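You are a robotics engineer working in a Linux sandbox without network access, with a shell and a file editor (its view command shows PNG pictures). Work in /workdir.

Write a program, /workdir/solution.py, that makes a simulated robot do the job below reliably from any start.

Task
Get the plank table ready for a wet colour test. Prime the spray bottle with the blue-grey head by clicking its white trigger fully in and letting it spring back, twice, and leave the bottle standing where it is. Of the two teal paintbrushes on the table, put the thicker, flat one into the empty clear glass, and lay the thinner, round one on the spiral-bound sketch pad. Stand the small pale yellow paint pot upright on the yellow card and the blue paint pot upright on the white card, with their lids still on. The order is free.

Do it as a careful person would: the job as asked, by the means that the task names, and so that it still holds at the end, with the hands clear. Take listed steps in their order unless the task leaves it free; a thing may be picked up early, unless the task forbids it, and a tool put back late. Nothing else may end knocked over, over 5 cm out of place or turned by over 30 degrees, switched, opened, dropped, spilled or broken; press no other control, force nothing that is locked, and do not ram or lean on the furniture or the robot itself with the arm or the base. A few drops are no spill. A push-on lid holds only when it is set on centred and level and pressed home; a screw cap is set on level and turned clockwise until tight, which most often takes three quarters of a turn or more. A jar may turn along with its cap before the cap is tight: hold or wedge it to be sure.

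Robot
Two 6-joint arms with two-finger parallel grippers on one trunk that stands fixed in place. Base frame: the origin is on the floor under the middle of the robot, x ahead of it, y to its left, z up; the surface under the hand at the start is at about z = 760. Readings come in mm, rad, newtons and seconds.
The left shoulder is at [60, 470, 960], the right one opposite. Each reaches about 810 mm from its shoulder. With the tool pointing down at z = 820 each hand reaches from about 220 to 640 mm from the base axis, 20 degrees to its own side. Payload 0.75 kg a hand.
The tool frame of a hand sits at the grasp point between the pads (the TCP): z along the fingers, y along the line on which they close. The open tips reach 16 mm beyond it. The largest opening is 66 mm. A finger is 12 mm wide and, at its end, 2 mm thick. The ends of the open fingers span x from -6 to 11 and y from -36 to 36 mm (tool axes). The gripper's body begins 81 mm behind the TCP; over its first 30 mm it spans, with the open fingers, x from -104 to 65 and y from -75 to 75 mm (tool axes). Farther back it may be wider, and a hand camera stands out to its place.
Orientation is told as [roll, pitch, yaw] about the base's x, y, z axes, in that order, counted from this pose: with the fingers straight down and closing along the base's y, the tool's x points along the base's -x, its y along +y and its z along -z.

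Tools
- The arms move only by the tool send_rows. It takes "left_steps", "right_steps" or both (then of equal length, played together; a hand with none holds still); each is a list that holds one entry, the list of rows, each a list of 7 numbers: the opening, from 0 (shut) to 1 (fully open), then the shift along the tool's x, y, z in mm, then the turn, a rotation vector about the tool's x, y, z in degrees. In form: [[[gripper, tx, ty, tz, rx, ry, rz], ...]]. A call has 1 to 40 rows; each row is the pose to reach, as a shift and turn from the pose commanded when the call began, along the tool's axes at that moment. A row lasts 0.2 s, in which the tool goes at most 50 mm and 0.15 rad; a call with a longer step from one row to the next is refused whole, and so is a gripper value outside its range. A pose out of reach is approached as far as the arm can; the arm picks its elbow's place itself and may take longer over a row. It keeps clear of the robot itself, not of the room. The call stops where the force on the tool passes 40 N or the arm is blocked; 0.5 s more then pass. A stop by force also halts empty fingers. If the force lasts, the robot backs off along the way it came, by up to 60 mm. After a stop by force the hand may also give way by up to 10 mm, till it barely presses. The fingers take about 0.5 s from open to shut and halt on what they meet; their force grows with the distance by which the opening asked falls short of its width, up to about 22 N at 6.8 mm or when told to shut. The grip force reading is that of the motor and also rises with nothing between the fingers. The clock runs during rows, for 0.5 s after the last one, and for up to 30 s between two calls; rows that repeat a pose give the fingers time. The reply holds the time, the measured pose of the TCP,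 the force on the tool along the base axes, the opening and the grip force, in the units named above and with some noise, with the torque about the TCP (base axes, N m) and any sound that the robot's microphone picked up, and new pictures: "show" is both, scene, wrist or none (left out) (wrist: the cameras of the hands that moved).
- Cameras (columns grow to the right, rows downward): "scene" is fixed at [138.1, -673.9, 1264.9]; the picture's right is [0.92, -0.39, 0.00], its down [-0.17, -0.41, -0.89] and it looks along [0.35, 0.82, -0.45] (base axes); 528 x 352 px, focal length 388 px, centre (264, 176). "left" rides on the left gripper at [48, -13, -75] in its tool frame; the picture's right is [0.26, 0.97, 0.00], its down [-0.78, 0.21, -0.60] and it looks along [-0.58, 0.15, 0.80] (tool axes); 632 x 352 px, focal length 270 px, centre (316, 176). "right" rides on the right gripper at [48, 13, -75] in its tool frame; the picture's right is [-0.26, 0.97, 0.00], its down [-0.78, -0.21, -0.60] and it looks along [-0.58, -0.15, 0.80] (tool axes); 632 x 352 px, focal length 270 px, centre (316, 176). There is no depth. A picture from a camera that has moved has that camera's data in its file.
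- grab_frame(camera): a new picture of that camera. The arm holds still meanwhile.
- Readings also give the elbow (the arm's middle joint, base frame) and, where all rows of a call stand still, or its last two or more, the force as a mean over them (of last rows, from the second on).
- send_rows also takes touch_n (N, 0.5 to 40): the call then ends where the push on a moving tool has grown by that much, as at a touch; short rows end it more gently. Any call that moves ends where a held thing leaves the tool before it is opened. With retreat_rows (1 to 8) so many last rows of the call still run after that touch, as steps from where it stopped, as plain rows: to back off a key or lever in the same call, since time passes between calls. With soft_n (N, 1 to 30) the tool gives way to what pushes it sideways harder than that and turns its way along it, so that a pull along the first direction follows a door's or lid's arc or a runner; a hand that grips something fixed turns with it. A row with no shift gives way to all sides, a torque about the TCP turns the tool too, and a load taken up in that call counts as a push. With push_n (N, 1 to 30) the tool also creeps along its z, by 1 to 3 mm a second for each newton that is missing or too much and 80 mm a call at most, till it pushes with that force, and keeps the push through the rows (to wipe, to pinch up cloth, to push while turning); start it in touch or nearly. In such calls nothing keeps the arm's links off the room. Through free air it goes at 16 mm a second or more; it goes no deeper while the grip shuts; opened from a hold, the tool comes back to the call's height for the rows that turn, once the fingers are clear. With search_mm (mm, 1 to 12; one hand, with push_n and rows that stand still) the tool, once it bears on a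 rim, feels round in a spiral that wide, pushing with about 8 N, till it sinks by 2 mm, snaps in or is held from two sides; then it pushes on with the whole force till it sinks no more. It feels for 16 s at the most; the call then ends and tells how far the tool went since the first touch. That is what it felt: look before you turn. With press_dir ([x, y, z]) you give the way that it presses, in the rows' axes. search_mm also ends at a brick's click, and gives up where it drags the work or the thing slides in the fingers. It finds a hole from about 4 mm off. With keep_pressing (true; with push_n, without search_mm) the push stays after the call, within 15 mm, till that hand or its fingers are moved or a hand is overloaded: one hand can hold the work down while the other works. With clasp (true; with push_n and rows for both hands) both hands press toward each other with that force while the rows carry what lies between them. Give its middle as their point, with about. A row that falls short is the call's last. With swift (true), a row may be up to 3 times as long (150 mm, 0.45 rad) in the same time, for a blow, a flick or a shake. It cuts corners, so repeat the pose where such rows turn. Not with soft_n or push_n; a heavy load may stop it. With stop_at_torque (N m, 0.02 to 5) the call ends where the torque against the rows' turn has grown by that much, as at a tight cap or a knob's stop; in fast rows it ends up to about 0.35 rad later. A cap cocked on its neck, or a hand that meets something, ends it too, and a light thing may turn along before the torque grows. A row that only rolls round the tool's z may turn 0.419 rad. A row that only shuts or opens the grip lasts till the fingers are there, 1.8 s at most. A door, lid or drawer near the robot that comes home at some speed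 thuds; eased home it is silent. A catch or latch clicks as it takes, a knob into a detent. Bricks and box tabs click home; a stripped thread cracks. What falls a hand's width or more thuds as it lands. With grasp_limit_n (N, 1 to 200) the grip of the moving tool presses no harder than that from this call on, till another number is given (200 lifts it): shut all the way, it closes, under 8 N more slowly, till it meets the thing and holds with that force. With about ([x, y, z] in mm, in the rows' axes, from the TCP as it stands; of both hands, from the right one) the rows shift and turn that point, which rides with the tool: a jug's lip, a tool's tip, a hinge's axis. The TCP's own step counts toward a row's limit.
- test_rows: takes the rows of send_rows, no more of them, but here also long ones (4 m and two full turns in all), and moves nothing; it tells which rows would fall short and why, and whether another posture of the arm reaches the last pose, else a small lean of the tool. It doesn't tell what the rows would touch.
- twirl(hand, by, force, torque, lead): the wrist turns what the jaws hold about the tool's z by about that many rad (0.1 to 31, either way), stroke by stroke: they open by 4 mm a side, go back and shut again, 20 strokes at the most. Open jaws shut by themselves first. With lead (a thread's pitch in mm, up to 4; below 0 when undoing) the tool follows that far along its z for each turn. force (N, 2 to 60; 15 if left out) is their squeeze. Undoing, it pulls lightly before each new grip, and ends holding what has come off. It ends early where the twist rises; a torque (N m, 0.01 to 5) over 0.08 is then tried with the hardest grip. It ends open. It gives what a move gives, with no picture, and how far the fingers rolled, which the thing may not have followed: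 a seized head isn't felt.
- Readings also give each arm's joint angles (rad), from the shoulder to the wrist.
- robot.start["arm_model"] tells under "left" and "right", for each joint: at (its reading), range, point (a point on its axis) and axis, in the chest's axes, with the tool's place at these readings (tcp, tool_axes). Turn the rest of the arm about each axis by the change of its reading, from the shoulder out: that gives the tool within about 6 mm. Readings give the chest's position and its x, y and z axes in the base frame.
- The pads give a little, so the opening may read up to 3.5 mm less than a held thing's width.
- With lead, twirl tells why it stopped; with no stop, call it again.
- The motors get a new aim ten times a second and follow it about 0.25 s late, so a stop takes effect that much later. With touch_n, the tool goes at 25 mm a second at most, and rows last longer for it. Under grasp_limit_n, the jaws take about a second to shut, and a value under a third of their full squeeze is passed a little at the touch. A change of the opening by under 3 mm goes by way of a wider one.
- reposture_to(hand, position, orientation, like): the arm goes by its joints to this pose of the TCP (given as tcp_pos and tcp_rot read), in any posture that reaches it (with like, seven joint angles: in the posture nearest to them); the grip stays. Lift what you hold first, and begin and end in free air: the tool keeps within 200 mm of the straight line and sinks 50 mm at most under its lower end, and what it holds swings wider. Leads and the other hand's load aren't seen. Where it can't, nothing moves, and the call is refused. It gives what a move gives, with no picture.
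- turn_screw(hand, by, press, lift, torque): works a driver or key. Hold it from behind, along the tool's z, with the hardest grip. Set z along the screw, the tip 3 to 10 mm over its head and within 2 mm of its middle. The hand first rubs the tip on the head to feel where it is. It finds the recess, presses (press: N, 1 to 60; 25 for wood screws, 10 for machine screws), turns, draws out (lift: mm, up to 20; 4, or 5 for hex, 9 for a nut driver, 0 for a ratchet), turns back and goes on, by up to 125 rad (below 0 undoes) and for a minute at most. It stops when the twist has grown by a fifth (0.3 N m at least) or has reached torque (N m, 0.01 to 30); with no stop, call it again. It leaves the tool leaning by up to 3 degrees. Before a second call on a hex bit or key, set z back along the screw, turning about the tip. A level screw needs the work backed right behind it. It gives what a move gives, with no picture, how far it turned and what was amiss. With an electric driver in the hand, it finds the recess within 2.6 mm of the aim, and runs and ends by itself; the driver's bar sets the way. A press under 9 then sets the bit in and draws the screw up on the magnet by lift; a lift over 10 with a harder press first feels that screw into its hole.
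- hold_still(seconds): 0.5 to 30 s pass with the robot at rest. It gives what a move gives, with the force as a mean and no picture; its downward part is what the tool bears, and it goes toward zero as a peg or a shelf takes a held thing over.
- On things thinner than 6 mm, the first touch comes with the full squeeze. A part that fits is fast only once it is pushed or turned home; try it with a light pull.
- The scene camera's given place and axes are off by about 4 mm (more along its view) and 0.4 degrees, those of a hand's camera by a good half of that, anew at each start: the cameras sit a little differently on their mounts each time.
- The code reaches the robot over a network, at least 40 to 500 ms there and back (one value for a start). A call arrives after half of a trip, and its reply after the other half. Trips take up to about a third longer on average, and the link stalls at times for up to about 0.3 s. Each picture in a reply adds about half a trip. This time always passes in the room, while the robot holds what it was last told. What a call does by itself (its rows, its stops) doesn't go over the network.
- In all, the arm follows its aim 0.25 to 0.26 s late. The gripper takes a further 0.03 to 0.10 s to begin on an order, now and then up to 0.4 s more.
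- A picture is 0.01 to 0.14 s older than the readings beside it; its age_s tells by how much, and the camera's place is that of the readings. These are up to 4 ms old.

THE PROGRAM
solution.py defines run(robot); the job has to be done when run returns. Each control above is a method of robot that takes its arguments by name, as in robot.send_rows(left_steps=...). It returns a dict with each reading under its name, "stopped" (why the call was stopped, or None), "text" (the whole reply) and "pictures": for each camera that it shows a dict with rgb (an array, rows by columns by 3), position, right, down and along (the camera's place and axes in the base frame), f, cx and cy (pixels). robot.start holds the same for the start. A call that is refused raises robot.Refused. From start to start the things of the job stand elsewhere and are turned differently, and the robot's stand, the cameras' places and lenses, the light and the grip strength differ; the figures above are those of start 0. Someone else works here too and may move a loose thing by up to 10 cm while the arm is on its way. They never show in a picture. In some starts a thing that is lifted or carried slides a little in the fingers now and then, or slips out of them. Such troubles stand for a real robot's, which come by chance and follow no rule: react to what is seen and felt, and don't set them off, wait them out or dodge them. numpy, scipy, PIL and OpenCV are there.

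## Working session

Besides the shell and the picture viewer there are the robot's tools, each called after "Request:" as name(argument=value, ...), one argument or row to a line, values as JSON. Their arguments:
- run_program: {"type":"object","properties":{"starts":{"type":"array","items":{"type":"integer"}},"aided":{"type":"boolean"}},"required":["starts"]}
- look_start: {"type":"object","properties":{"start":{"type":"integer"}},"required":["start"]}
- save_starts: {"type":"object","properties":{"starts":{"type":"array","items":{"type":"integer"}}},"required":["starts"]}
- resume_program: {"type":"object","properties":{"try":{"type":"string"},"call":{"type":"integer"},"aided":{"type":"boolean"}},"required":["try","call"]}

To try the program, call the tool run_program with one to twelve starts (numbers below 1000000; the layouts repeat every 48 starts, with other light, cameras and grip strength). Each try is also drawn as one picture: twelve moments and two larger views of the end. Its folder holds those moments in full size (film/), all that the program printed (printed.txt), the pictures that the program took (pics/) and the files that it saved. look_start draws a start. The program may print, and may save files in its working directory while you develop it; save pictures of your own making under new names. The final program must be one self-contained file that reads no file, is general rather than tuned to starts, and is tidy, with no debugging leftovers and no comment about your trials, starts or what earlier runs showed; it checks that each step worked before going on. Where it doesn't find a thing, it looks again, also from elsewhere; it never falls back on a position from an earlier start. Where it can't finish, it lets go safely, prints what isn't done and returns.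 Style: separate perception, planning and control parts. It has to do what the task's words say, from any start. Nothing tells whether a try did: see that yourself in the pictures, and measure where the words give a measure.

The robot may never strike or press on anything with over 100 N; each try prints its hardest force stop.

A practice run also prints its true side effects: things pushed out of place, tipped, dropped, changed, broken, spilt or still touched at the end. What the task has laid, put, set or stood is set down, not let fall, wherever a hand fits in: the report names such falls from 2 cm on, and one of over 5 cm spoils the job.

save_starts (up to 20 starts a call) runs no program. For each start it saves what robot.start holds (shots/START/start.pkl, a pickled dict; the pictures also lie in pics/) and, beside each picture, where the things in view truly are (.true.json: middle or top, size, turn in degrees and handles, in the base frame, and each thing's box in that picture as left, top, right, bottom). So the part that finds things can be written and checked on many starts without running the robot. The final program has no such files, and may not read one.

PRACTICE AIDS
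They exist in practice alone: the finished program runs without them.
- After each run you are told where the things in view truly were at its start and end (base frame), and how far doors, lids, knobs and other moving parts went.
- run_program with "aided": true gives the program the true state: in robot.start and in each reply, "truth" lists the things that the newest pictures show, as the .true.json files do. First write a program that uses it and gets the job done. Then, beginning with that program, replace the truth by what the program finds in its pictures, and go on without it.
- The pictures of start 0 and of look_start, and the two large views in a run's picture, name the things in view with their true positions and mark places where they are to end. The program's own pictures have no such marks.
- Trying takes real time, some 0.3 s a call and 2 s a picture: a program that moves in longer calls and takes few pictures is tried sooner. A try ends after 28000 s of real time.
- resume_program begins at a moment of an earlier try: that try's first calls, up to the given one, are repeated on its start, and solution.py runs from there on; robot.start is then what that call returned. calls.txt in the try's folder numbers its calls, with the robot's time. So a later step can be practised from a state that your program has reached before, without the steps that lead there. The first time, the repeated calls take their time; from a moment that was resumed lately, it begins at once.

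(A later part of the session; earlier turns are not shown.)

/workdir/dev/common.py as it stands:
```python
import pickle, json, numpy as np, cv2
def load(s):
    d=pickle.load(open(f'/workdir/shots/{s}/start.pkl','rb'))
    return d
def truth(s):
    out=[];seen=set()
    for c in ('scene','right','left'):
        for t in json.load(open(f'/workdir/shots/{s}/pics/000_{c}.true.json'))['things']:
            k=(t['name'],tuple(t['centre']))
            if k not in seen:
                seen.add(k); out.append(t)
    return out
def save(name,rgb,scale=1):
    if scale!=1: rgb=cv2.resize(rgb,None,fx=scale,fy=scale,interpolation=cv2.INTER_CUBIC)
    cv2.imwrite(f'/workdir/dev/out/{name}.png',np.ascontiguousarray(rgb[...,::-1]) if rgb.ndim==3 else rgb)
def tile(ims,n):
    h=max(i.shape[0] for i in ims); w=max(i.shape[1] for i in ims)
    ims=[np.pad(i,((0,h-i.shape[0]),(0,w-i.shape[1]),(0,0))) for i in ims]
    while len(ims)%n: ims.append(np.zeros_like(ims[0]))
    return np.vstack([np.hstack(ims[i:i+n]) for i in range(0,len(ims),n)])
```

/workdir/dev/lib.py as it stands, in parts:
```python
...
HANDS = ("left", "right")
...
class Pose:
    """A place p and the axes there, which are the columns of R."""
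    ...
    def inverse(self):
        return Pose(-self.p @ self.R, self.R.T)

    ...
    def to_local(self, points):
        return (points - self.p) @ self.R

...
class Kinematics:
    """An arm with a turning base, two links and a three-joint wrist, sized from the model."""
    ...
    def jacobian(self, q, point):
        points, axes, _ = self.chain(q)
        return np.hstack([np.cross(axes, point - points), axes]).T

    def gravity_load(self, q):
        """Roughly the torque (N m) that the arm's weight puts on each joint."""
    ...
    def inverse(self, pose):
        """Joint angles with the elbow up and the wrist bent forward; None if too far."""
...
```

Request:
run_program(
  starts=[0,1,3,5,6,8,9,10,13,14,19,25],
  aided=true,
)

```text
start 0: the program ran to its end; ended at 16 s after 6 calls; force stops 0; side effects: none; picture: runs/004_start0/film.png
truly, at the start (base frame, mm): spray bottle trigger middle [485.0, 78.0, 928.0], turned to -0.0 degrees (shut 0.0, open 20.0); flat paintbrush middle [375.0, 290.0, 767.0], turned -90.0 degrees; mixing glass middle [572.0, 73.0, 797.0], turned 6.0 degrees; round paintbrush middle [395.0, -220.0, 764.0], turned -21.0 degrees; sketch pad middle [657.0, -101.0, 769.0], turned -173.0 degrees; paint pot middle [450.0, 200.0, 770.0], turned 90.0 degrees; painting card middle [373.0, 102.0, 760.0], turned 96.0 degrees; paint pot middle [470.0, -90.0, 770.0], turned 90.0 degrees; painting card middle [379.0, -89.0, 760.0], turned -100.0 degrees; paint pot lid middle [470.0, -90.0, 781.0], turned 90.0 degrees; water spray bottle middle [485.0, 51.0, 864.0], turned 90.0 degrees; paint pot lid middle [420.0, -315.0, 781.0], turned -69.0 degrees; paint pot middle [420.0, -315.0, 770.0], turned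 -69.0 degrees; paint pot lid middle [455.0, -380.0, 781.0], turned -136.0 degrees; paint pot middle [455.0, -380.0, 770.0], turned -136.0 degrees; paint pot lid middle [425.0, -440.0, 781.0], turned 157.0 degrees
truly, at the end (base frame, mm): spray bottle trigger middle [485.0, 78.0, 928.0], turned to -0.0 degrees (shut 0.0, open 20.0); flat paintbrush middle [375.0, 290.0, 767.0], turned -90.0 degrees; mixing glass middle [572.0, 73.0, 797.0], turned 6.0 degrees; round paintbrush middle [395.0, -220.0, 764.0], turned -21.0 degrees; sketch pad middle [657.0, -101.0, 769.0], turned -173.0 degrees; paint pot middle [450.0, 200.0, 770.0], turned 90.0 degrees; painting card middle [373.0, 102.0, 760.0], turned 96.0 degrees; paint pot middle [470.0, -90.0, 770.0], turned 90.0 degrees; painting card middle [379.0, -89.0, 760.0], turned -100.0 degrees; paint pot lid middle [420.0, -315.0, 781.0], turned -69.0 degrees; paint pot lid middle [455.0, -380.0, 781.0], turned -136.0 degrees; paint pot middle [420.0, -315.0, 770.0], turned -69.0 degrees; paint pot lid middle [450.0, 200.0, 781.0], turned 90.0 degrees; paint pot lid middle [425.0, -440.0, 781.0], turned 157.0 degrees; paint pot middle [425.0, -440.0, 770.0], turned 157.0 degrees; paint pot lid middle [450.0, -500.0, 781.0], turned 90.0 degrees
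truly, parts that move: spray bottle trigger turns from 0 (shut) to 20 (open) degrees: -0 at the start, -0 to -0 on the way, -0 at the end; top page turns from 0 (shut) to 182 (open) degrees: -0 at the start, -0 to -0 on the way, -0 at the end
cpu 0.7

start 1: the program ran to its end; ended at 16 s after 6 calls; force stops 0; side effects: none; picture: runs/004_start1/film.png
truly, at the start (base frame, mm): spray bottle trigger middle [485.0, -22.0, 928.0], turned to -0.0 degrees (shut 0.0, open 20.0); flat paintbrush middle [405.0, 199.0, 767.0], turned -50.0 degrees; mixing glass middle [555.0, 68.0, 797.0], turned 144.0 degrees; round paintbrush middle [453.0, -330.0, 764.0], turned 150.0 degrees; sketch pad middle [661.0, -306.0, 769.0], turned -3.0 degrees; paint pot middle [450.0, 100.0, 770.0], turned 90.0 degrees; painting card middle [390.0, 80.0, 760.0], turned 90.0 degrees; paint pot middle [470.0, -190.0, 770.0], turned 90.0 degrees; painting card middle [390.0, -200.0, 760.0], turned 90.0 degrees; water spray bottle middle [485.0, -49.0, 864.0], turned 90.0 degrees; paint pot lid middle [450.0, 100.0, 781.0], turned 90.0 degrees; paint pot lid middle [470.0, -190.0, 781.0], turned 90.0 degrees; paint pot lid middle [420.0, -415.0, 781.0], turned -69.0 degrees; paint pot middle [420.0, -415.0, 770.0], turned -69.0 degrees; paint pot lid middle [455.0, -480.0, 781.0], turned -136.0 degrees; paint pot middle [455.0, -480.0, 770.0], turned -136.0 degrees
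truly, at the end (base frame, mm): spray bottle trigger middle [485.0, -22.0, 928.0], turned to -0.0 degrees (shut 0.0, open 20.0); flat paintbrush middle [405.0, 199.0, 767.0], turned -50.0 degrees; mixing glass middle [555.0, 68.0, 797.0], turned 144.0 degrees; round paintbrush middle [453.0, -330.0, 764.0], turned 150.0 degrees; sketch pad middle [661.0, -306.0, 769.0], turned -3.0 degrees; paint pot middle [450.0, 100.0, 770.0], turned 90.0 degrees; painting card middle [390.0, 80.0, 760.0], turned 90.0 degrees; paint pot middle [470.0, -190.0, 770.0], turned 90.0 degrees; painting card middle [390.0, -200.0, 760.0], turned 90.0 degrees; paint pot lid middle [420.0, -415.0, 781.0], turned -69.0 degrees; paint pot lid middle [470.0, -190.0, 781.0], turned 90.0 degrees; paint pot middle [420.0, -415.0, 770.0], turned -69.0 degrees; paint pot lid middle [455.0, -480.0, 781.0], turned -136.0 degrees; paint pot middle [455.0, -480.0, 770.0], turned -136.0 degrees; water spray bottle middle [485.0, -49.0, 864.0], turned 90.0 degrees; paint pot lid middle [450.0, 100.0, 781.0], turned 90.0 degrees
truly, parts that move: spray bottle trigger turns from 0 (shut) to 20 (open) degrees: -0 at the start, -0 to -0 on the way, -0 at the end; top page turns from 0 (shut) to 182 (open) degrees: -0 at the start, -0 to -0 on the way, -0 at the end
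cpu 0.7

start 3: the program ran to its end; ended at 16 s after 6 calls; force stops 0; side effects: none; picture: runs/004_start3/film.png
truly, at the start (base frame, mm): spray bottle trigger middle [535.0, 78.0, 928.0], turned to -0.0 degrees (shut 0.0, open 20.0); flat paintbrush middle [478.0, 283.0, 767.0], turned -1.0 degrees; mixing glass middle [634.0, 226.0, 797.0], turned -118.0 degrees; round paintbrush middle [503.0, -230.0, 764.0], turned 143.0 degrees; sketch pad middle [609.0, -182.0, 769.0], turned -180.0 degrees; paint pot middle [500.0, 200.0, 770.0], turned 90.0 degrees; painting card middle [440.0, 180.0, 760.0], turned 90.0 degrees; paint pot middle [520.0, -90.0, 770.0], turned 90.0 degrees; painting card middle [431.0, -82.0, 760.0], turned 93.0 degrees; water spray bottle middle [535.0, 51.0, 864.0], turned 90.0 degrees; paint pot lid middle [520.0, -90.0, 781.0], turned 90.0 degrees; paint pot lid middle [500.0, 200.0, 781.0], turned 90.0 degrees; paint pot lid middle [470.0, -315.0, 781.0], turned -69.0 degrees; paint pot middle [470.0, -315.0, 770.0], turned -69.0 degrees; top page middle [610.0, -180.0, 772.0], turned to -0.0 degrees (shut 0.0, open 182.0); paint pot lid middle [505.0, -380.0, 781.0], turned -136.0 degrees
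truly, at the end (base frame, mm): spray bottle trigger middle [535.0, 78.0, 928.0], turned to -0.0 degrees (shut 0.0, open 20.0); flat paintbrush middle [478.0, 283.0, 767.0], turned -1.0 degrees; mixing glass middle [634.0, 226.0, 797.0], turned -118.0 degrees; round paintbrush middle [503.0, -230.0, 764.0], turned 143.0 degrees; sketch pad middle [609.0, -182.0, 769.0], turned -180.0 degrees; paint pot middle [500.0, 200.0, 770.0], turned 90.0 degrees; painting card middle [440.0, 180.0, 760.0], turned 90.0 degrees; paint pot middle [520.0, -90.0, 770.0], turned 90.0 degrees; painting card middle [431.0, -82.0, 760.0], turned 93.0 degrees; paint pot lid middle [470.0, -315.0, 781.0], turned -69.0 degrees; paint pot middle [470.0, -315.0, 770.0], turned -69.0 degrees; paint pot lid middle [505.0, -380.0, 781.0], turned -136.0 degrees; paint pot middle [505.0, -380.0, 770.0], turned -136.0 degrees; paint pot lid middle [500.0, 200.0, 781.0], turned 90.0 degrees; paint pot lid middle [475.0, -440.0, 781.0], turned 157.0 degrees; paint pot middle [475.0, -440.0, 770.0], turned 157.0 degrees
truly, parts that move: spray bottle trigger turns from 0 (shut) to 20 (open) degrees: -0 at the start, -0 to -0 on the way, -0 at the end; top page turns from 0 (shut) to 182 (open) degrees: -0 at the start, -0 to -0 on the way, -0 at the end
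cpu 0.7

start 5: the program ran to its end; ended at 16 s after 6 calls; force stops 0; side effects: none; picture: runs/004_start5/film.png
truly, at the start (base frame, mm): spray bottle trigger middle [485.0, 78.0, 928.0], turned to -0.0 degrees (shut 0.0, open 20.0); flat paintbrush middle [497.0, 287.0, 767.0], turned -90.0 degrees; mixing glass middle [596.0, 166.0, 797.0], turned -166.0 degrees; round paintbrush middle [453.0, -230.0, 764.0], turned 150.0 degrees; sketch pad middle [671.0, -126.0, 769.0], turned -91.0 degrees; paint pot middle [450.0, 200.0, 770.0], turned 90.0 degrees; painting card middle [390.0, 180.0, 760.0], turned 90.0 degrees; paint pot middle [470.0, -90.0, 770.0], turned 90.0 degrees; painting card middle [390.0, -100.0, 760.0], turned 90.0 degrees; water spray bottle middle [485.0, 51.0, 864.0], turned 90.0 degrees; paint pot lid middle [470.0, -90.0, 781.0], turned 90.0 degrees; paint pot lid middle [420.0, -315.0, 781.0], turned -69.0 degrees; paint pot lid middle [450.0, 200.0, 781.0], turned 90.0 degrees; paint pot middle [420.0, -315.0, 770.0], turned -69.0 degrees; paint pot lid middle [455.0, -380.0, 781.0], turned -136.0 degrees; paint pot middle [455.0, -380.0, 770.0], turned -136.0 degrees
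truly, at the end (base frame, mm): spray bottle trigger middle [485.0, 78.0, 928.0], turned to -0.0 degrees (shut 0.0, open 20.0); flat paintbrush middle [497.0, 287.0, 767.0], turned -90.0 degrees; mixing glass middle [596.0, 166.0, 797.0], turned -166.0 degrees; round paintbrush middle [453.0, -230.0, 764.0], turned 150.0 degrees; sketch pad middle [671.0, -126.0, 769.0], turned -91.0 degrees; paint pot middle [450.0, 200.0, 770.0], turned 90.0 degrees; painting card middle [390.0, 180.0, 760.0], turned 90.0 degrees; paint pot middle [470.0, -90.0, 770.0], turned 90.0 degrees; painting card middle [390.0, -100.0, 760.0], turned 90.0 degrees; paint pot lid middle [420.0, -315.0, 781.0], turned -69.0 degrees; paint pot lid middle [455.0, -380.0, 781.0], turned -136.0 degrees; paint pot middle [420.0, -315.0, 770.0], turned -69.0 degrees; paint pot middle [455.0, -380.0, 770.0], turned -136.0 degrees; paint pot lid middle [450.0, 200.0, 781.0], turned 90.0 degrees; paint pot lid middle [425.0, -440.0, 781.0], turned 157.0 degrees; paint pot middle [425.0, -440.0, 770.0], turned 157.0 degrees
truly, parts that move: spray bottle trigger turns from 0 (shut) to 20 (open) degrees: -0 at the start, -0 to -0 on the way, -0 at the end; top page turns from 0 (shut) to 182 (open) degrees: -0 at the start, -0 to -0 on the way, -0 at the end
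cpu 0.7

start 6: the program ran to its end; ended at 14 s after 6 calls; force stops 0; side effects: none; picture: runs/004_start6/film.png
truly, at the start (base frame, mm): spray bottle trigger middle [485.0, 128.0, 928.0], turned to -0.0 degrees (shut 0.0, open 20.0); flat paintbrush middle [423.0, 357.0, 767.0], turned 38.0 degrees; mixing glass middle [649.0, 213.0, 797.0], turned -142.0 degrees; round paintbrush middle [397.0, -163.0, 764.0], turned 27.0 degrees; sketch pad middle [634.0, -112.0, 769.0], turned -102.0 degrees; paint pot middle [450.0, 250.0, 770.0], turned 90.0 degrees; painting card middle [390.0, 230.0, 760.0], turned 90.0 degrees; paint pot middle [470.0, -40.0, 770.0], turned 90.0 degrees; painting card middle [390.0, 46.0, 760.0], turned 86.0 degrees; paint pot lid middle [450.0, 250.0, 781.0], turned 90.0 degrees; water spray bottle middle [485.0, 101.0, 864.0], turned 90.0 degrees; paint pot lid middle [470.0, -40.0, 781.0], turned 90.0 degrees; paint pot lid middle [420.0, -265.0, 781.0], turned -69.0 degrees; paint pot middle [420.0, -265.0, 770.0], turned -69.0 degrees; paint pot lid middle [455.0, -330.0, 781.0], turned -136.0 degrees; paint pot middle [455.0, -330.0, 770.0], turned -136.0 degrees
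truly, at the end (base frame, mm): spray bottle trigger middle [485.0, 128.0, 928.0], turned to -0.0 degrees (shut 0.0, open 20.0); flat paintbrush middle [423.0, 357.0, 767.0], turned 38.0 degrees; mixing glass middle [649.0, 213.0, 797.0], turned -142.0 degrees; round paintbrush middle [397.0, -163.0, 764.0], turned 27.0 degrees; sketch pad middle [634.0, -112.0, 769.0], turned -102.0 degrees; paint pot middle [450.0, 250.0, 770.0], turned 90.0 degrees; painting card middle [390.0, 230.0, 760.0], turned 90.0 degrees; paint pot middle [470.0, -40.0, 770.0], turned 90.0 degrees; painting card middle [390.0, 46.0, 760.0], turned 86.0 degrees; paint pot lid middle [455.0, -330.0, 781.0], turned -136.0 degrees; paint pot lid middle [420.0, -265.0, 781.0], turned -69.0 degrees; paint pot lid middle [450.0, 250.0, 781.0], turned 90.0 degrees; paint pot middle [455.0, -330.0, 770.0], turned -136.0 degrees; paint pot lid middle [425.0, -390.0, 781.0], turned 157.0 degrees; paint pot middle [420.0, -265.0, 770.0], turned -69.0 degrees; paint pot middle [425.0, -390.0, 770.0], turned 157.0 degrees
truly, parts that move: spray bottle trigger turns from 0 (shut) to 20 (open) degrees: -0 at the start, -0 to -0 on the way, -0 at the end; top page turns from 0 (shut) to 182 (open) degrees: -0 at the start, -0 to -0 on the way, -0 at the end
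cpu 0.8

start 8: the program ran to its end; ended at 14 s after 6 calls; force stops 0; side effects: none; picture: runs/004_start8/film.png
truly, at the start (base frame, mm): spray bottle trigger middle [485.0, 128.0, 928.0], turned to -0.0 degrees (shut 0.0, open 20.0); flat paintbrush middle [620.0, 328.0, 767.0], turned -32.0 degrees; mixing glass middle [598.0, 217.0, 797.0], turned 109.0 degrees; round paintbrush middle [427.0, -159.0, 764.0], turned -16.0 degrees; sketch pad middle [645.0, -109.0, 769.0], turned 6.0 degrees; paint pot middle [450.0, 250.0, 770.0], turned 90.0 degrees; painting card middle [420.0, 352.0, 760.0], turned -10.0 degrees; paint pot middle [470.0, -40.0, 770.0], turned 90.0 degrees; painting card middle [381.0, -25.0, 760.0], turned 109.0 degrees; paint pot lid middle [470.0, -40.0, 781.0], turned 90.0 degrees; water spray bottle middle [485.0, 101.0, 864.0], turned 90.0 degrees; paint pot lid middle [420.0, -265.0, 781.0], turned -69.0 degrees; paint pot middle [420.0, -265.0, 770.0], turned -69.0 degrees; paint pot lid middle [450.0, 250.0, 781.0], turned 90.0 degrees; paint pot lid middle [455.0, -330.0, 781.0], turned -136.0 degrees; paint pot middle [455.0, -330.0, 770.0], turned -136.0 degrees
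truly, at the end (base frame, mm): spray bottle trigger middle [485.0, 128.0, 928.0], turned to -0.0 degrees (shut 0.0, open 20.0); flat paintbrush middle [620.0, 328.0, 767.0], turned -32.0 degrees; mixing glass middle [598.0, 217.0, 797.0], turned 109.0 degrees; round paintbrush middle [427.0, -159.0, 764.0], turned -16.0 degrees; sketch pad middle [645.0, -109.0, 769.0], turned 6.0 degrees; paint pot middle [450.0, 250.0, 770.0], turned 90.0 degrees; painting card middle [420.0, 352.0, 760.0], turned -10.0 degrees; paint pot middle [470.0, -40.0, 770.0], turned 90.0 degrees; painting card middle [381.0, -25.0, 760.0], turned 109.0 degrees; paint pot lid middle [455.0, -330.0, 781.0], turned -136.0 degrees; paint pot lid middle [420.0, -265.0, 781.0], turned -69.0 degrees; paint pot lid middle [450.0, 250.0, 781.0], turned 90.0 degrees; paint pot lid middle [425.0, -390.0, 781.0], turned 157.0 degrees; paint pot middle [455.0, -330.0, 770.0], turned -136.0 degrees; paint pot middle [420.0, -265.0, 770.0], turned -69.0 degrees; paint pot middle [425.0, -390.0, 770.0], turned 157.0 degrees
truly, parts that move: spray bottle trigger turns from 0 (shut) to 20 (open) degrees: -0 at the start, -0 to -0 on the way, -0 at the end; top page turns from 0 (shut) to 182 (open) degrees: -0 at the start, -0 to -0 on the way, -0 at the end
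cpu 0.7

start 9: the program ran to its end; ended at 13 s after 6 calls; force stops 0; side effects: none; picture: runs/004_start9/film.png
truly, at the start (base frame, mm): spray bottle trigger middle [485.0, 78.0, 928.0], turned to -0.0 degrees (shut 0.0, open 20.0); flat paintbrush middle [435.0, 284.0, 767.0], turned -20.0 degrees; mixing glass middle [585.0, 281.0, 797.0], turned 157.0 degrees; round paintbrush middle [358.0, -283.0, 764.0], turned 82.0 degrees; sketch pad middle [559.0, -182.0, 769.0], turned -180.0 degrees; paint pot middle [450.0, 200.0, 770.0], turned 90.0 degrees; painting card middle [390.0, 180.0, 760.0], turned 90.0 degrees; paint pot middle [470.0, -90.0, 770.0], turned 90.0 degrees; painting card middle [393.0, -15.0, 760.0], turned -95.0 degrees; paint pot lid middle [450.0, 200.0, 781.0], turned 90.0 degrees; paint pot lid middle [470.0, -90.0, 781.0], turned 90.0 degrees; water spray bottle middle [485.0, 51.0, 864.0], turned 90.0 degrees; paint pot lid middle [420.0, -315.0, 781.0], turned -69.0 degrees; paint pot middle [420.0, -315.0, 770.0], turned -69.0 degrees; top page middle [560.0, -180.0, 772.0], turned to -0.0 degrees (shut 0.0, open 182.0); paint pot lid middle [455.0, -380.0, 781.0], turned -136.0 degrees
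truly, at the end (base frame, mm): spray bottle trigger middle [485.0, 78.0, 928.0], turned to -0.0 degrees (shut 0.0, open 20.0); flat paintbrush middle [435.0, 284.0, 767.0], turned -20.0 degrees; mixing glass middle [585.0, 281.0, 797.0], turned 157.0 degrees; round paintbrush middle [358.0, -283.0, 764.0], turned 82.0 degrees; sketch pad middle [559.0, -182.0, 769.0], turned -180.0 degrees; paint pot middle [450.0, 200.0, 770.0], turned 90.0 degrees; painting card middle [390.0, 180.0, 760.0], turned 90.0 degrees; paint pot middle [470.0, -90.0, 770.0], turned 90.0 degrees; painting card middle [393.0, -15.0, 760.0], turned -95.0 degrees; paint pot lid middle [420.0, -315.0, 781.0], turned -69.0 degrees; paint pot lid middle [455.0, -380.0, 781.0], turned -136.0 degrees; paint pot middle [420.0, -315.0, 770.0], turned -69.0 degrees; paint pot middle [455.0, -380.0, 770.0], turned -136.0 degrees; paint pot lid middle [450.0, 200.0, 781.0], turned 90.0 degrees; paint pot lid middle [425.0, -440.0, 781.0], turned 157.0 degrees; paint pot middle [425.0, -440.0, 770.0], turned 157.0 degrees
truly, parts that move: spray bottle trigger turns from 0 (shut) to 20 (open) degrees: -0 at the start, -0 to -0 on the way, -0 at the end; top page turns from 0 (shut) to 182 (open) degrees: -0 at the start, -0 to -0 on the way, -0 at the end
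cpu 0.6

start 10: the program ran to its end; ended at 16 s after 6 calls; force stops 0; side effects: none; picture: runs/004_start10/film.png
truly, at the start (base frame, mm): spray bottle trigger middle [535.0, 128.0, 928.0], turned to -0.0 degrees (shut 0.0, open 20.0); flat paintbrush middle [502.0, 345.0, 767.0], turned -56.0 degrees; mixing glass middle [712.0, 228.0, 797.0], turned -134.0 degrees; round paintbrush middle [503.0, -180.0, 764.0], turned 143.0 degrees; sketch pad middle [609.0, -132.0, 769.0], turned -180.0 degrees; paint pot middle [500.0, 250.0, 770.0], turned 90.0 degrees; painting card middle [424.0, 299.0, 760.0], turned 85.0 degrees; paint pot middle [520.0, -40.0, 770.0], turned 90.0 degrees; painting card middle [428.0, -32.0, 760.0], turned 75.0 degrees; water spray bottle middle [535.0, 101.0, 864.0], turned 90.0 degrees; paint pot lid middle [500.0, 250.0, 781.0], turned 90.0 degrees; paint pot lid middle [520.0, -40.0, 781.0], turned 90.0 degrees; paint pot lid middle [470.0, -265.0, 781.0], turned -69.0 degrees; paint pot middle [470.0, -265.0, 770.0], turned -69.0 degrees; paint pot lid middle [505.0, -330.0, 781.0], turned -136.0 degrees; paint pot middle [505.0, -330.0, 770.0], turned -136.0 degrees
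truly, at the end (base frame, mm): spray bottle trigger middle [535.0, 128.0, 928.0], turned to -0.0 degrees (shut 0.0, open 20.0); flat paintbrush middle [502.0, 345.0, 767.0], turned -56.0 degrees; mixing glass middle [712.0, 228.0, 797.0], turned -134.0 degrees; round paintbrush middle [503.0, -180.0, 764.0], turned 143.0 degrees; sketch pad middle [609.0, -132.0, 769.0], turned -180.0 degrees; paint pot middle [500.0, 250.0, 770.0], turned 90.0 degrees; painting card middle [424.0, 299.0, 760.0], turned 85.0 degrees; paint pot middle [520.0, -40.0, 770.0], turned 90.0 degrees; painting card middle [428.0, -32.0, 760.0], turned 75.0 degrees; paint pot lid middle [470.0, -265.0, 781.0], turned -69.0 degrees; paint pot lid middle [505.0, -330.0, 781.0], turned -136.0 degrees; paint pot lid middle [500.0, 250.0, 781.0], turned 90.0 degrees; paint pot lid middle [475.0, -390.0, 781.0], turned 157.0 degrees; paint pot middle [470.0, -265.0, 770.0], turned -69.0 degrees; paint pot middle [505.0, -330.0, 770.0], turned -136.0 degrees; paint pot middle [475.0, -390.0, 770.0], turned 157.0 degrees
truly, parts that move: spray bottle trigger turns from 0 (shut) to 20 (open) degrees: -0 at the start, -0 to -0 on the way, -0 at the end; top page turns from 0 (shut) to 182 (open) degrees: -0 at the start, -0 to -0 on the way, -0 at the end
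cpu 0.6

start 13: the program ran to its end; ended at 16 s after 6 calls; force stops 0; side effects: none; picture: runs/004_start13/film.png
truly, at the start (base frame, mm): spray bottle trigger middle [485.0, 128.0, 928.0], turned to -0.0 degrees (shut 0.0, open 20.0); flat paintbrush middle [507.0, 339.0, 767.0], turned -94.0 degrees; mixing glass middle [609.0, 332.0, 797.0], turned -119.0 degrees; round paintbrush middle [402.0, -147.0, 764.0], turned 9.0 degrees; sketch pad middle [591.0, -119.0, 769.0], turned 32.0 degrees; paint pot middle [450.0, 250.0, 770.0], turned 90.0 degrees; painting card middle [390.0, 230.0, 760.0], turned 90.0 degrees; paint pot middle [470.0, -40.0, 770.0], turned 90.0 degrees; painting card middle [390.0, -50.0, 760.0], turned 90.0 degrees; water spray bottle middle [485.0, 101.0, 864.0], turned 90.0 degrees; paint pot lid middle [470.0, -40.0, 781.0], turned 90.0 degrees; paint pot lid middle [420.0, -265.0, 781.0], turned -69.0 degrees; paint pot lid middle [450.0, 250.0, 781.0], turned 90.0 degrees; paint pot middle [420.0, -265.0, 770.0], turned -69.0 degrees; top page middle [591.0, -121.0, 772.0], turned to -0.0 degrees (shut 0.0, open 182.0); paint pot lid middle [455.0, -330.0, 781.0], turned -136.0 degrees
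truly, at the end (base frame, mm): spray bottle trigger middle [485.0, 128.0, 928.0], turned to -0.0 degrees (shut 0.0, open 20.0); flat paintbrush middle [507.0, 339.0, 767.0], turned -94.0 degrees; mixing glass middle [609.0, 332.0, 797.0], turned -119.0 degrees; round paintbrush middle [402.0, -147.0, 764.0], turned 9.0 degrees; sketch pad middle [591.0, -119.0, 769.0], turned 32.0 degrees; paint pot middle [450.0, 250.0, 770.0], turned 90.0 degrees; painting card middle [390.0, 230.0, 760.0], turned 90.0 degrees; paint pot middle [470.0, -40.0, 770.0], turned 90.0 degrees; painting card middle [390.0, -50.0, 760.0], turned 90.0 degrees; paint pot lid middle [455.0, -330.0, 781.0], turned -136.0 degrees; paint pot lid middle [420.0, -265.0, 781.0], turned -69.0 degrees; paint pot lid middle [450.0, 250.0, 781.0], turned 90.0 degrees; paint pot lid middle [425.0, -390.0, 781.0], turned 157.0 degrees; paint pot middle [455.0, -330.0, 770.0], turned -136.0 degrees; paint pot middle [420.0, -265.0, 770.0], turned -69.0 degrees; paint pot middle [425.0, -390.0, 770.0], turned 157.0 degrees
truly, parts that move: spray bottle trigger turns from 0 (shut) to 20 (open) degrees: -0 at the start, -0 to -0 on the way, -0 at the end; top page turns from 0 (shut) to 182 (open) degrees: -0 at the start, -0 to -0 on the way, -0 at the end
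cpu 0.6

start 14: the program ran to its end; ended at 13 s after 6 calls; force stops 0; side effects: none; picture: runs/004_start14/film.png
truly, at the start (base frame, mm): spray bottle trigger middle [485.0, -22.0, 928.0], turned to -0.0 degrees (shut 0.0, open 20.0); flat paintbrush middle [448.0, 206.0, 767.0], turned -42.0 degrees; mixing glass middle [532.0, 54.0, 797.0], turned 91.0 degrees; round paintbrush middle [453.0, -330.0, 764.0], turned 143.0 degrees; sketch pad middle [559.0, -282.0, 769.0], turned -180.0 degrees; paint pot middle [450.0, 100.0, 770.0], turned 90.0 degrees; painting card middle [390.0, 80.0, 760.0], turned 90.0 degrees; paint pot middle [470.0, -190.0, 770.0], turned 90.0 degrees; painting card middle [390.0, -200.0, 760.0], turned 90.0 degrees; paint pot lid middle [450.0, 100.0, 781.0], turned 90.0 degrees; water spray bottle middle [485.0, -49.0, 864.0], turned 90.0 degrees; paint pot lid middle [470.0, -190.0, 781.0], turned 90.0 degrees; paint pot lid middle [420.0, -415.0, 781.0], turned -69.0 degrees; paint pot middle [420.0, -415.0, 770.0], turned -69.0 degrees; top page middle [560.0, -280.0, 772.0], turned to -0.0 degrees (shut 0.0, open 182.0)
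truly, at the end (base frame, mm): spray bottle trigger middle [485.0, -22.0, 928.0], turned to -0.0 degrees (shut 0.0, open 20.0); flat paintbrush middle [448.0, 206.0, 767.0], turned -42.0 degrees; mixing glass middle [532.0, 54.0, 797.0], turned 91.0 degrees; round paintbrush middle [453.0, -330.0, 764.0], turned 143.0 degrees; sketch pad middle [559.0, -282.0, 769.0], turned -180.0 degrees; paint pot middle [450.0, 100.0, 770.0], turned 90.0 degrees; painting card middle [390.0, 80.0, 760.0], turned 90.0 degrees; paint pot middle [470.0, -190.0, 770.0], turned 90.0 degrees; painting card middle [390.0, -200.0, 760.0], turned 90.0 degrees; paint pot lid middle [420.0, -415.0, 781.0], turned -69.0 degrees; paint pot lid middle [470.0, -190.0, 781.0], turned 90.0 degrees; paint pot middle [420.0, -415.0, 770.0], turned -69.0 degrees; top page middle [560.0, -280.0, 772.0], turned to -0.0 degrees (shut 0.0, open 182.0); paint pot lid middle [455.0, -480.0, 781.0], turned -136.0 degrees; paint pot middle [455.0, -480.0, 770.0], turned -136.0 degrees; water spray bottle middle [485.0, -49.0, 864.0], turned 90.0 degrees
truly, parts that move: spray bottle trigger turns from 0 (shut) to 20 (open) degrees: -0 at the start, -0 to -0 on the way, -0 at the end; top page turns from 0 (shut) to 182 (open) degrees: -0 at the start, -0 to -0 on the way, -0 at the end
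cpu 0.8

start 19: the program ran to its end; ended at 13 s after 6 calls; force stops 0; side effects: none; picture: runs/004_start19/film.png
truly, at the start (base frame, mm): spray bottle trigger middle [485.0, 78.0, 928.0], turned to -0.0 degrees (shut 0.0, open 20.0); flat paintbrush middle [579.0, 324.0, 767.0], turned -21.0 degrees; mixing glass middle [620.0, 208.0, 797.0], turned 110.0 degrees; round paintbrush middle [453.0, -230.0, 764.0], turned 150.0 degrees; sketch pad middle [618.0, -90.0, 769.0], turned -77.0 degrees; paint pot middle [450.0, 200.0, 770.0], turned 90.0 degrees; painting card middle [390.0, 180.0, 760.0], turned 90.0 degrees; paint pot middle [470.0, -90.0, 770.0], turned 90.0 degrees; painting card middle [390.0, -100.0, 760.0], turned 90.0 degrees; water spray bottle middle [485.0, 51.0, 864.0], turned 90.0 degrees; paint pot lid middle [450.0, 200.0, 781.0], turned 90.0 degrees; paint pot lid middle [470.0, -90.0, 781.0], turned 90.0 degrees; paint pot lid middle [420.0, -315.0, 781.0], turned -69.0 degrees; paint pot middle [420.0, -315.0, 770.0], turned -69.0 degrees; paint pot lid middle [455.0, -380.0, 781.0], turned -136.0 degrees; paint pot middle [455.0, -380.0, 770.0], turned -136.0 degrees
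truly, at the end (base frame, mm): spray bottle trigger middle [485.0, 78.0, 928.0], turned to -0.0 degrees (shut 0.0, open 20.0); flat paintbrush middle [579.0, 324.0, 767.0], turned -21.0 degrees; mixing glass middle [620.0, 208.0, 797.0], turned 110.0 degrees; round paintbrush middle [453.0, -230.0, 764.0], turned 150.0 degrees; sketch pad middle [618.0, -90.0, 769.0], turned -77.0 degrees; paint pot middle [450.0, 200.0, 770.0], turned 90.0 degrees; painting card middle [390.0, 180.0, 760.0], turned 90.0 degrees; paint pot middle [470.0, -90.0, 770.0], turned 90.0 degrees; painting card middle [390.0, -100.0, 760.0], turned 90.0 degrees; paint pot lid middle [420.0, -315.0, 781.0], turned -69.0 degrees; paint pot lid middle [455.0, -380.0, 781.0], turned -136.0 degrees; paint pot middle [420.0, -315.0, 770.0], turned -69.0 degrees; paint pot middle [455.0, -380.0, 770.0], turned -136.0 degrees; paint pot lid middle [450.0, 200.0, 781.0], turned 90.0 degrees; paint pot lid middle [425.0, -440.0, 781.0], turned 157.0 degrees; paint pot middle [425.0, -440.0, 770.0], turned 157.0 degrees
truly, parts that move: spray bottle trigger turns from 0 (shut) to 20 (open) degrees: -0 at the start, -0 to -0 on the way, -0 at the end; top page turns from 0 (shut) to 182 (open) degrees: -0 at the start, -0 to -0 on the way, -0 at the end
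cpu 0.7

start 25: the program ran to its end; ended at 13 s after 6 calls; force stops 0; side effects: none; picture: runs/004_start25/film.png
truly, at the start (base frame, mm): spray bottle trigger middle [535.0, 28.0, 928.0], turned to -0.0 degrees (shut 0.0, open 20.0); flat paintbrush middle [560.0, 157.0, 767.0], turned -82.0 degrees; mixing glass middle [716.0, 165.0, 797.0], turned -167.0 degrees; round paintbrush middle [440.0, -280.0, 764.0], turned 149.0 degrees; sketch pad middle [666.0, -281.0, 769.0], turned -90.0 degrees; paint pot middle [500.0, 150.0, 770.0], turned 90.0 degrees; painting card middle [440.0, 130.0, 760.0], turned 90.0 degrees; paint pot middle [520.0, -140.0, 770.0], turned 90.0 degrees; painting card middle [440.0, -150.0, 760.0], turned 90.0 degrees; water spray bottle middle [535.0, 1.0, 864.0], turned 90.0 degrees; paint pot lid middle [520.0, -140.0, 781.0], turned 90.0 degrees; paint pot lid middle [500.0, 150.0, 781.0], turned 90.0 degrees; paint pot lid middle [470.0, -365.0, 781.0], turned -69.0 degrees
truly, at the end (base frame, mm): spray bottle trigger middle [535.0, 28.0, 928.0], turned to -0.0 degrees (shut 0.0, open 20.0); flat paintbrush middle [560.0, 157.0, 767.0], turned -82.0 degrees; mixing glass middle [716.0, 165.0, 797.0], turned -167.0 degrees; round paintbrush middle [440.0, -280.0, 764.0], turned 149.0 degrees; sketch pad middle [666.0, -281.0, 769.0], turned -90.0 degrees; paint pot middle [500.0, 150.0, 770.0], turned 90.0 degrees; painting card middle [440.0, 130.0, 760.0], turned 90.0 degrees; paint pot middle [520.0, -140.0, 770.0], turned 90.0 degrees; painting card middle [440.0, -150.0, 760.0], turned 90.0 degrees; paint pot lid middle [470.0, -365.0, 781.0], turned -69.0 degrees; paint pot middle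 [470.0, -365.0, 770.0], turned -69.0 degrees; paint pot lid middle [505.0, -430.0, 781.0], turned -136.0 degrees; paint pot middle [505.0, -430.0, 770.0], turned -136.0 degrees; paint pot lid middle [500.0, 150.0, 781.0], turned 90.0 degrees; paint pot lid middle [475.0, -490.0, 781.0], turned 157.0 degrees; paint pot lid middle [520.0, -140.0, 781.0], turned 90.0 degrees
truly, parts that move: spray bottle trigger turns from 0 (shut) to 20 (open) degrees: -0 at the start, -0 to -0 on the way, -0 at the end; top page turns from 0 (shut) to 182 (open) degrees: -0 at the start, -0 to -0 on the way, -0 at the end
cpu 0.6
```

```bash
cd /workdir/dev; cat >> common.py <<'E'
def log(run):
    L,N=pickle.load(open(f'/workdir/runs/{run}/log.pkl','rb'))
    for _,_,r in L:
        for p in (r.get('pictures') or {}).values(): p['rgb']=cv2.imdecode(p['rgb'],1)
    return L,N
SURV=[0,1,3,5,6,8,9,10,13,14,19,25]
np.set_printoptions(precision=1,suppress=True,linewidth=200)
E
python3 -c "
from lib import *
from common import *
for s in SURV[:5]:
  L,N=log(f'004_start{s}'); st=L[0][2]
  for h in HANDS[:1]:
    K=Kinematics(st['arm_model'][h],Pose(np.array([0,0,960.]),np.eye(3)))
    qp=np.array(st[h+'_joint angles'])[K.MOVING_JOINTS]*K.signs
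    for k,_,c in N:
        r=L[k][2]; q=np.array(r[h+'_joint angles'])[K.MOVING_JOINTS]*K.signs; qc=K.inverse(Pose(*c[h]))
        tau=K.jacobian(q,np.array(r[h+'_tcp_pos'])).T@np.r_[np.array(r[h+'_force'])/1000,np.array(r[h+'_wrist_torque'])]
        print(s,h[0],''.join('+' if d>.03 else '-' if d<-.03 else '0' for d in qc-qp),np.round((q-qc)*1000).astype(int),K.gravity_load(q)[1:5],np.round(tau,2).tolist()); qp=qc
ims=[]
for s in range(0,40,2):
    im=load(s)['pictures']['left']['rgb']; ims.append(np.hstack([im[75:135,195:245],im[115:175,380:430]]))
save('tips',tile(ims,5),3)
"
```

```text
0 l --+0-- [-6  2 12 14  3 -6] [ 4.3  4.  -0.1  0.1] [0.53, 0.97, 5.0, 0.21, 3.07, 0.02]
0 l -+-0++ [-3  4 13 14  1 -7] [ 6.1  4.  -0.1  0.1] [0.18, 1.68, 5.96, 0.07, 3.11, -0.04]
0 l ++--+- [-9 -3 23 17 -9  2] [ 8.   3.9 -0.1  0. ] [-0.15, 2.58, 6.85, 0.22, 4.68, 0.01]
0 l +00+-+ [ -9   0   5  19   2 -10] [ 8.4  4.2 -0.   0.3] [-0.74, -3.21, -3.0, -0.19, -0.99, -0.06]
0 l +-+-++ [ -6  41  -2  16 -12  -8] [8.2 4.  0.2 0.1] [0.63, -0.93, -5.61, -0.17, -4.9, -0.03]
0 l --+++- [ -2  43 -12  14  -4   2] [ 7.2  3.8 -0.1 -0.1] [0.17, -0.54, -6.07, 0.03, -4.66, 0.04]
1 l +-+0-+ [ 13  12  -4 -14   2  13] [ 4.4  4.  -0.1  0.1] [-0.22, -0.43, -4.74, -0.14, -2.44, -0.03]
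1 l -+-0++ [  4 -20  12  -2  -1  -2] [ 6.   4.  -0.1  0.1] [0.11, 1.96, 6.12, -0.0, 3.09, -0.08]
1 l ++--+- [  4 -28  32  -6 -16   7] [ 7.9  3.9 -0.1  0.1] [-0.31, 3.02, 6.87, 0.23, 4.41, 0.03]
1 l +00+-+ [  3 -21  16  -7  -8   0] [8.3 4.2 0.  0.3] [-0.46, -2.27, -1.49, -0.09, -0.03, -0.01]
1 l +-+-++ [  6  18  -4 -12   5  -1] [8.1 4.  0.2 0.1] [0.57, 0.42, -1.08, 0.24, -1.51, -0.04]
1 l --+++- [  9  20  -3 -12  -3  11] [ 7.1  3.8 -0.1 -0.1] [0.39, 0.73, -3.11, 0.17, -3.13, 0.0]
3 l +-+0-+ [ 1 19 -9 -5 -2  6] [ 4.4  4.  -0.1  0.1] [-0.05, 0.19, -4.34, 0.07, -3.32, -0.04]
3 l -+-0++ [  4 -13   8  -2  -6  -2] [ 6.   4.  -0.1  0.1] [0.47, 1.7, 5.54, 0.11, 2.88, -0.03]
3 l ++--+- [-2 -9  9 -6 -4  5] [ 8.   3.9 -0.1  0.1] [-0.99, 2.87, 6.46, -0.05, 4.23, -0.02]
3 l +00+-+ [ -2 -10   1  -2   1  -2] [8.3 4.2 0.  0.3] [0.23, -3.19, -2.78, 0.15, -0.84, -0.04]
3 l +-+-++ [ 1 23 -7 -6  7 -4] [8.1 4.  0.2 0.1] [-0.17, 1.33, -1.01, 0.04, -1.93, -0.05]
3 l --+++- [ 7 27 -8 -8 -1 11] [ 7.2  3.8 -0.1 -0.1] [0.53, -0.39, -5.53, 0.06, -4.26, 0.04]
5 l +-+0-+ [  4  18 -14  -7   7  11] [ 4.4  4.  -0.1  0.1] [-0.1, -0.13, -4.43, 0.01, -2.6, -0.03]
5 l -+-0++ [  4 -11  11  -3  -5  -2] [ 6.   4.  -0.1  0.1] [0.01, 1.51, 5.13, 0.09, 2.67, -0.04]
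5 l ++--+- [ -2 -12  19  -1 -11   9] [ 7.9  3.9 -0.1  0.1] [-0.67, 2.65, 6.58, 0.05, 4.46, 0.02]
5 l +00+-+ [ 0 -5 -6 -4  9 -5] [8.4 4.2 0.  0.3] [-0.39, -2.4, -1.57, -0.09, -0.08, -0.03]
5 l +-+-++ [ 1 22  0 -8  0 -3] [8.1 4.  0.2 0.1] [0.04, 1.41, -0.21, 0.17, -1.22, -0.05]
5 l --+++- [ 10  32 -20 -10   4  16] [ 7.2  3.8 -0.1 -0.1] [0.48, -0.67, -5.07, 0.18, -3.75, 0.07]
6 l +-+0-+ [ 1 17 -4 -3  2  1] [ 4.4  4.  -0.1  0.1] [-0.19, -0.34, -4.38, -0.17, -2.27, -0.01]
6 l -+-0++ [  2 -11  10  -2  -1  -5] [ 6.   4.  -0.1  0.1] [0.07, 1.15, 5.09, -0.1, 2.83, -0.06]
6 l ++--+- [-2 -9  5  3  1  2] [ 8.   3.9 -0.1  0.1] [-0.47, 2.28, 6.08, 0.11, 4.19, -0.0]
6 l +00+-+ [-4 -7 -4  5  5 -5] [ 8.4  4.2 -0.   0.3] [-0.39, -3.17, -2.24, -0.05, -0.28, -0.02]
6 l +-+-++ [-1 23 -5 -1 -2 -1] [8.1 4.  0.2 0.1] [0.64, -1.07, -5.18, -0.13, -4.45, -0.02]
6 l --+++- [ 5 27 -8 -8 -4  7] [ 7.2  3.8 -0.1 -0.1] [0.43, -0.27, -5.13, 0.19, -4.1, 0.05]
```

View /workdir/dev/out/tips.png

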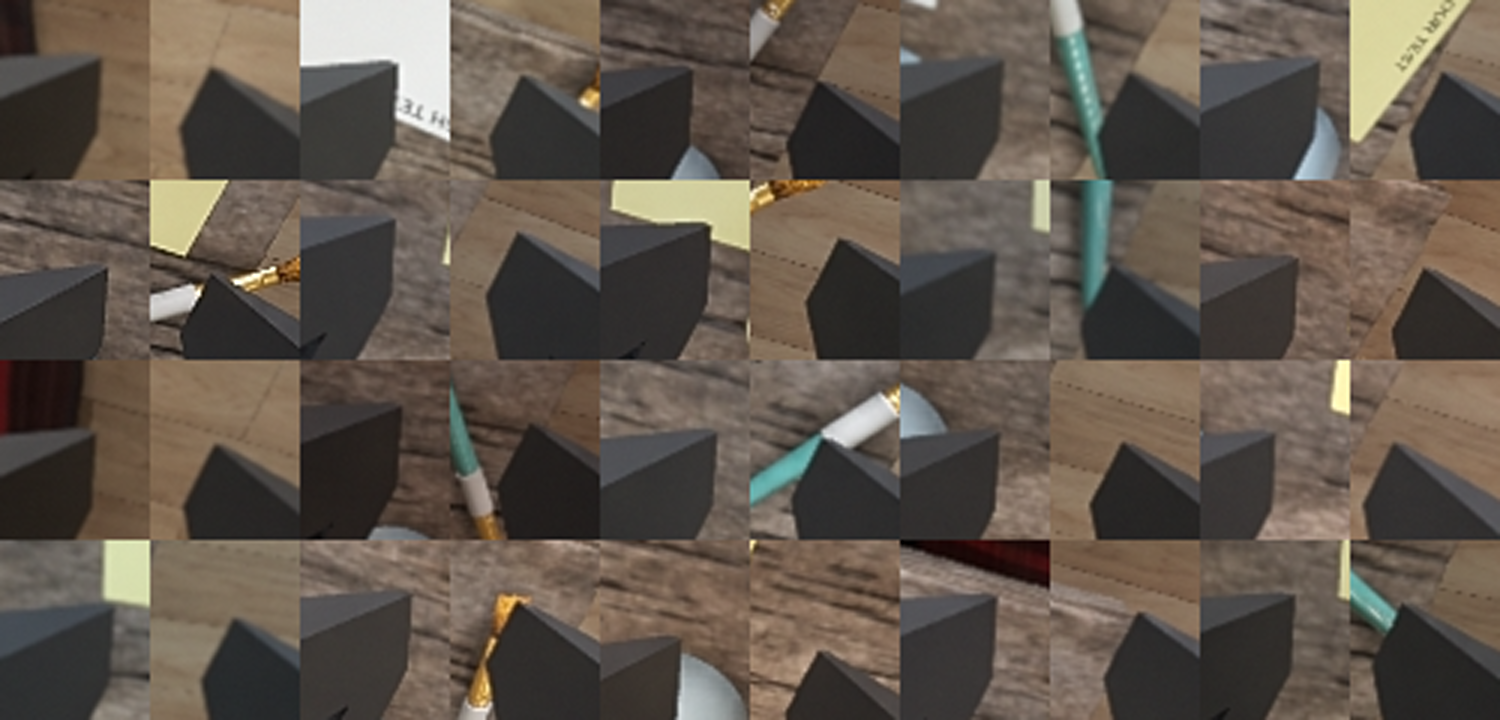

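```bash
cd /workdir/dev; cat > tips.py <<'E'
from lib import *
from common import *
np.set_printoptions(precision=4)
M=[]
for s in range(40):
  st=load(s)
  for h in HANDS:
    m=st['arm_model'][h]; P=Pose(np.array(m['tcp'])+[0,0,960],Rotation.from_matrix(np.array(m['tool_axes']).T).as_matrix())
    p=st['pictures'][h]; C=P.inverse()@Pose(p['position'],np.array([p['right'],p['down'],p['along']]).T)
    if h=='right':
        F=np.diag([1,-1,1]); C=Pose(F@C.p,F@C.R@np.diag([-1,1,1]))
    M.append(np.r_[C.p,C.R.T.ravel()])
M=np.array(M); print(M[::2].mean(0),M[1::2].mean(0),M.std(0),sep='\n'); print(set(load(s)['pictures']['left']['f'] for s in range(40)))
m=M.mean(0); C=Pose(m[:3],m[3:].reshape(3,3).T)
def pr(X): x=C.to_local(np.array(X,float)); return 269.5*x[...,:2]/x[...,2:]+[315.5,175.5]
acc=[]
for s in range(40):
  for h in HANDS:
    im=load(s)['pictures'][h]['rgb']; acc.append(im if h=='left' else im[:,::-1])
med=np.median(acc,0).astype(np.uint8)
im=cv2.resize(np.clip(med*1.8,0,255).astype(np.uint8),None,fx=2.5,fy=2.5,interpolation=cv2.INTER_CUBIC)
for y in(-34,34):
  for z in (16,0,-16,-32,-48):
    for x in(-18,-12,-6,0,6,12,18):
        u=(pr([x,y,z])+.5)*2.5; cv2.circle(im,(int(u[0]),int(u[1])),3 if x else 5,(255,0,0) if z==16 else (0,255,0),-1)
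save('tips',im)
E
python3 tips.py
```

```text
[ 47.6502 -12.6429 -75.3349   0.2561   0.9666   0.0001  -0.7757   0.2056  -0.5967  -0.5768   0.1527   0.8025]
[ 47.6411 -12.6306 -75.1685   0.2559   0.9667  -0.0001  -0.7758   0.2053  -0.5967  -0.5768   0.1528   0.8025]
[0.6643 0.64   0.14   0.001  0.0003 0.0008 0.0006 0.001  0.0007 0.0008 0.0009 0.0006]
{269.5}
```

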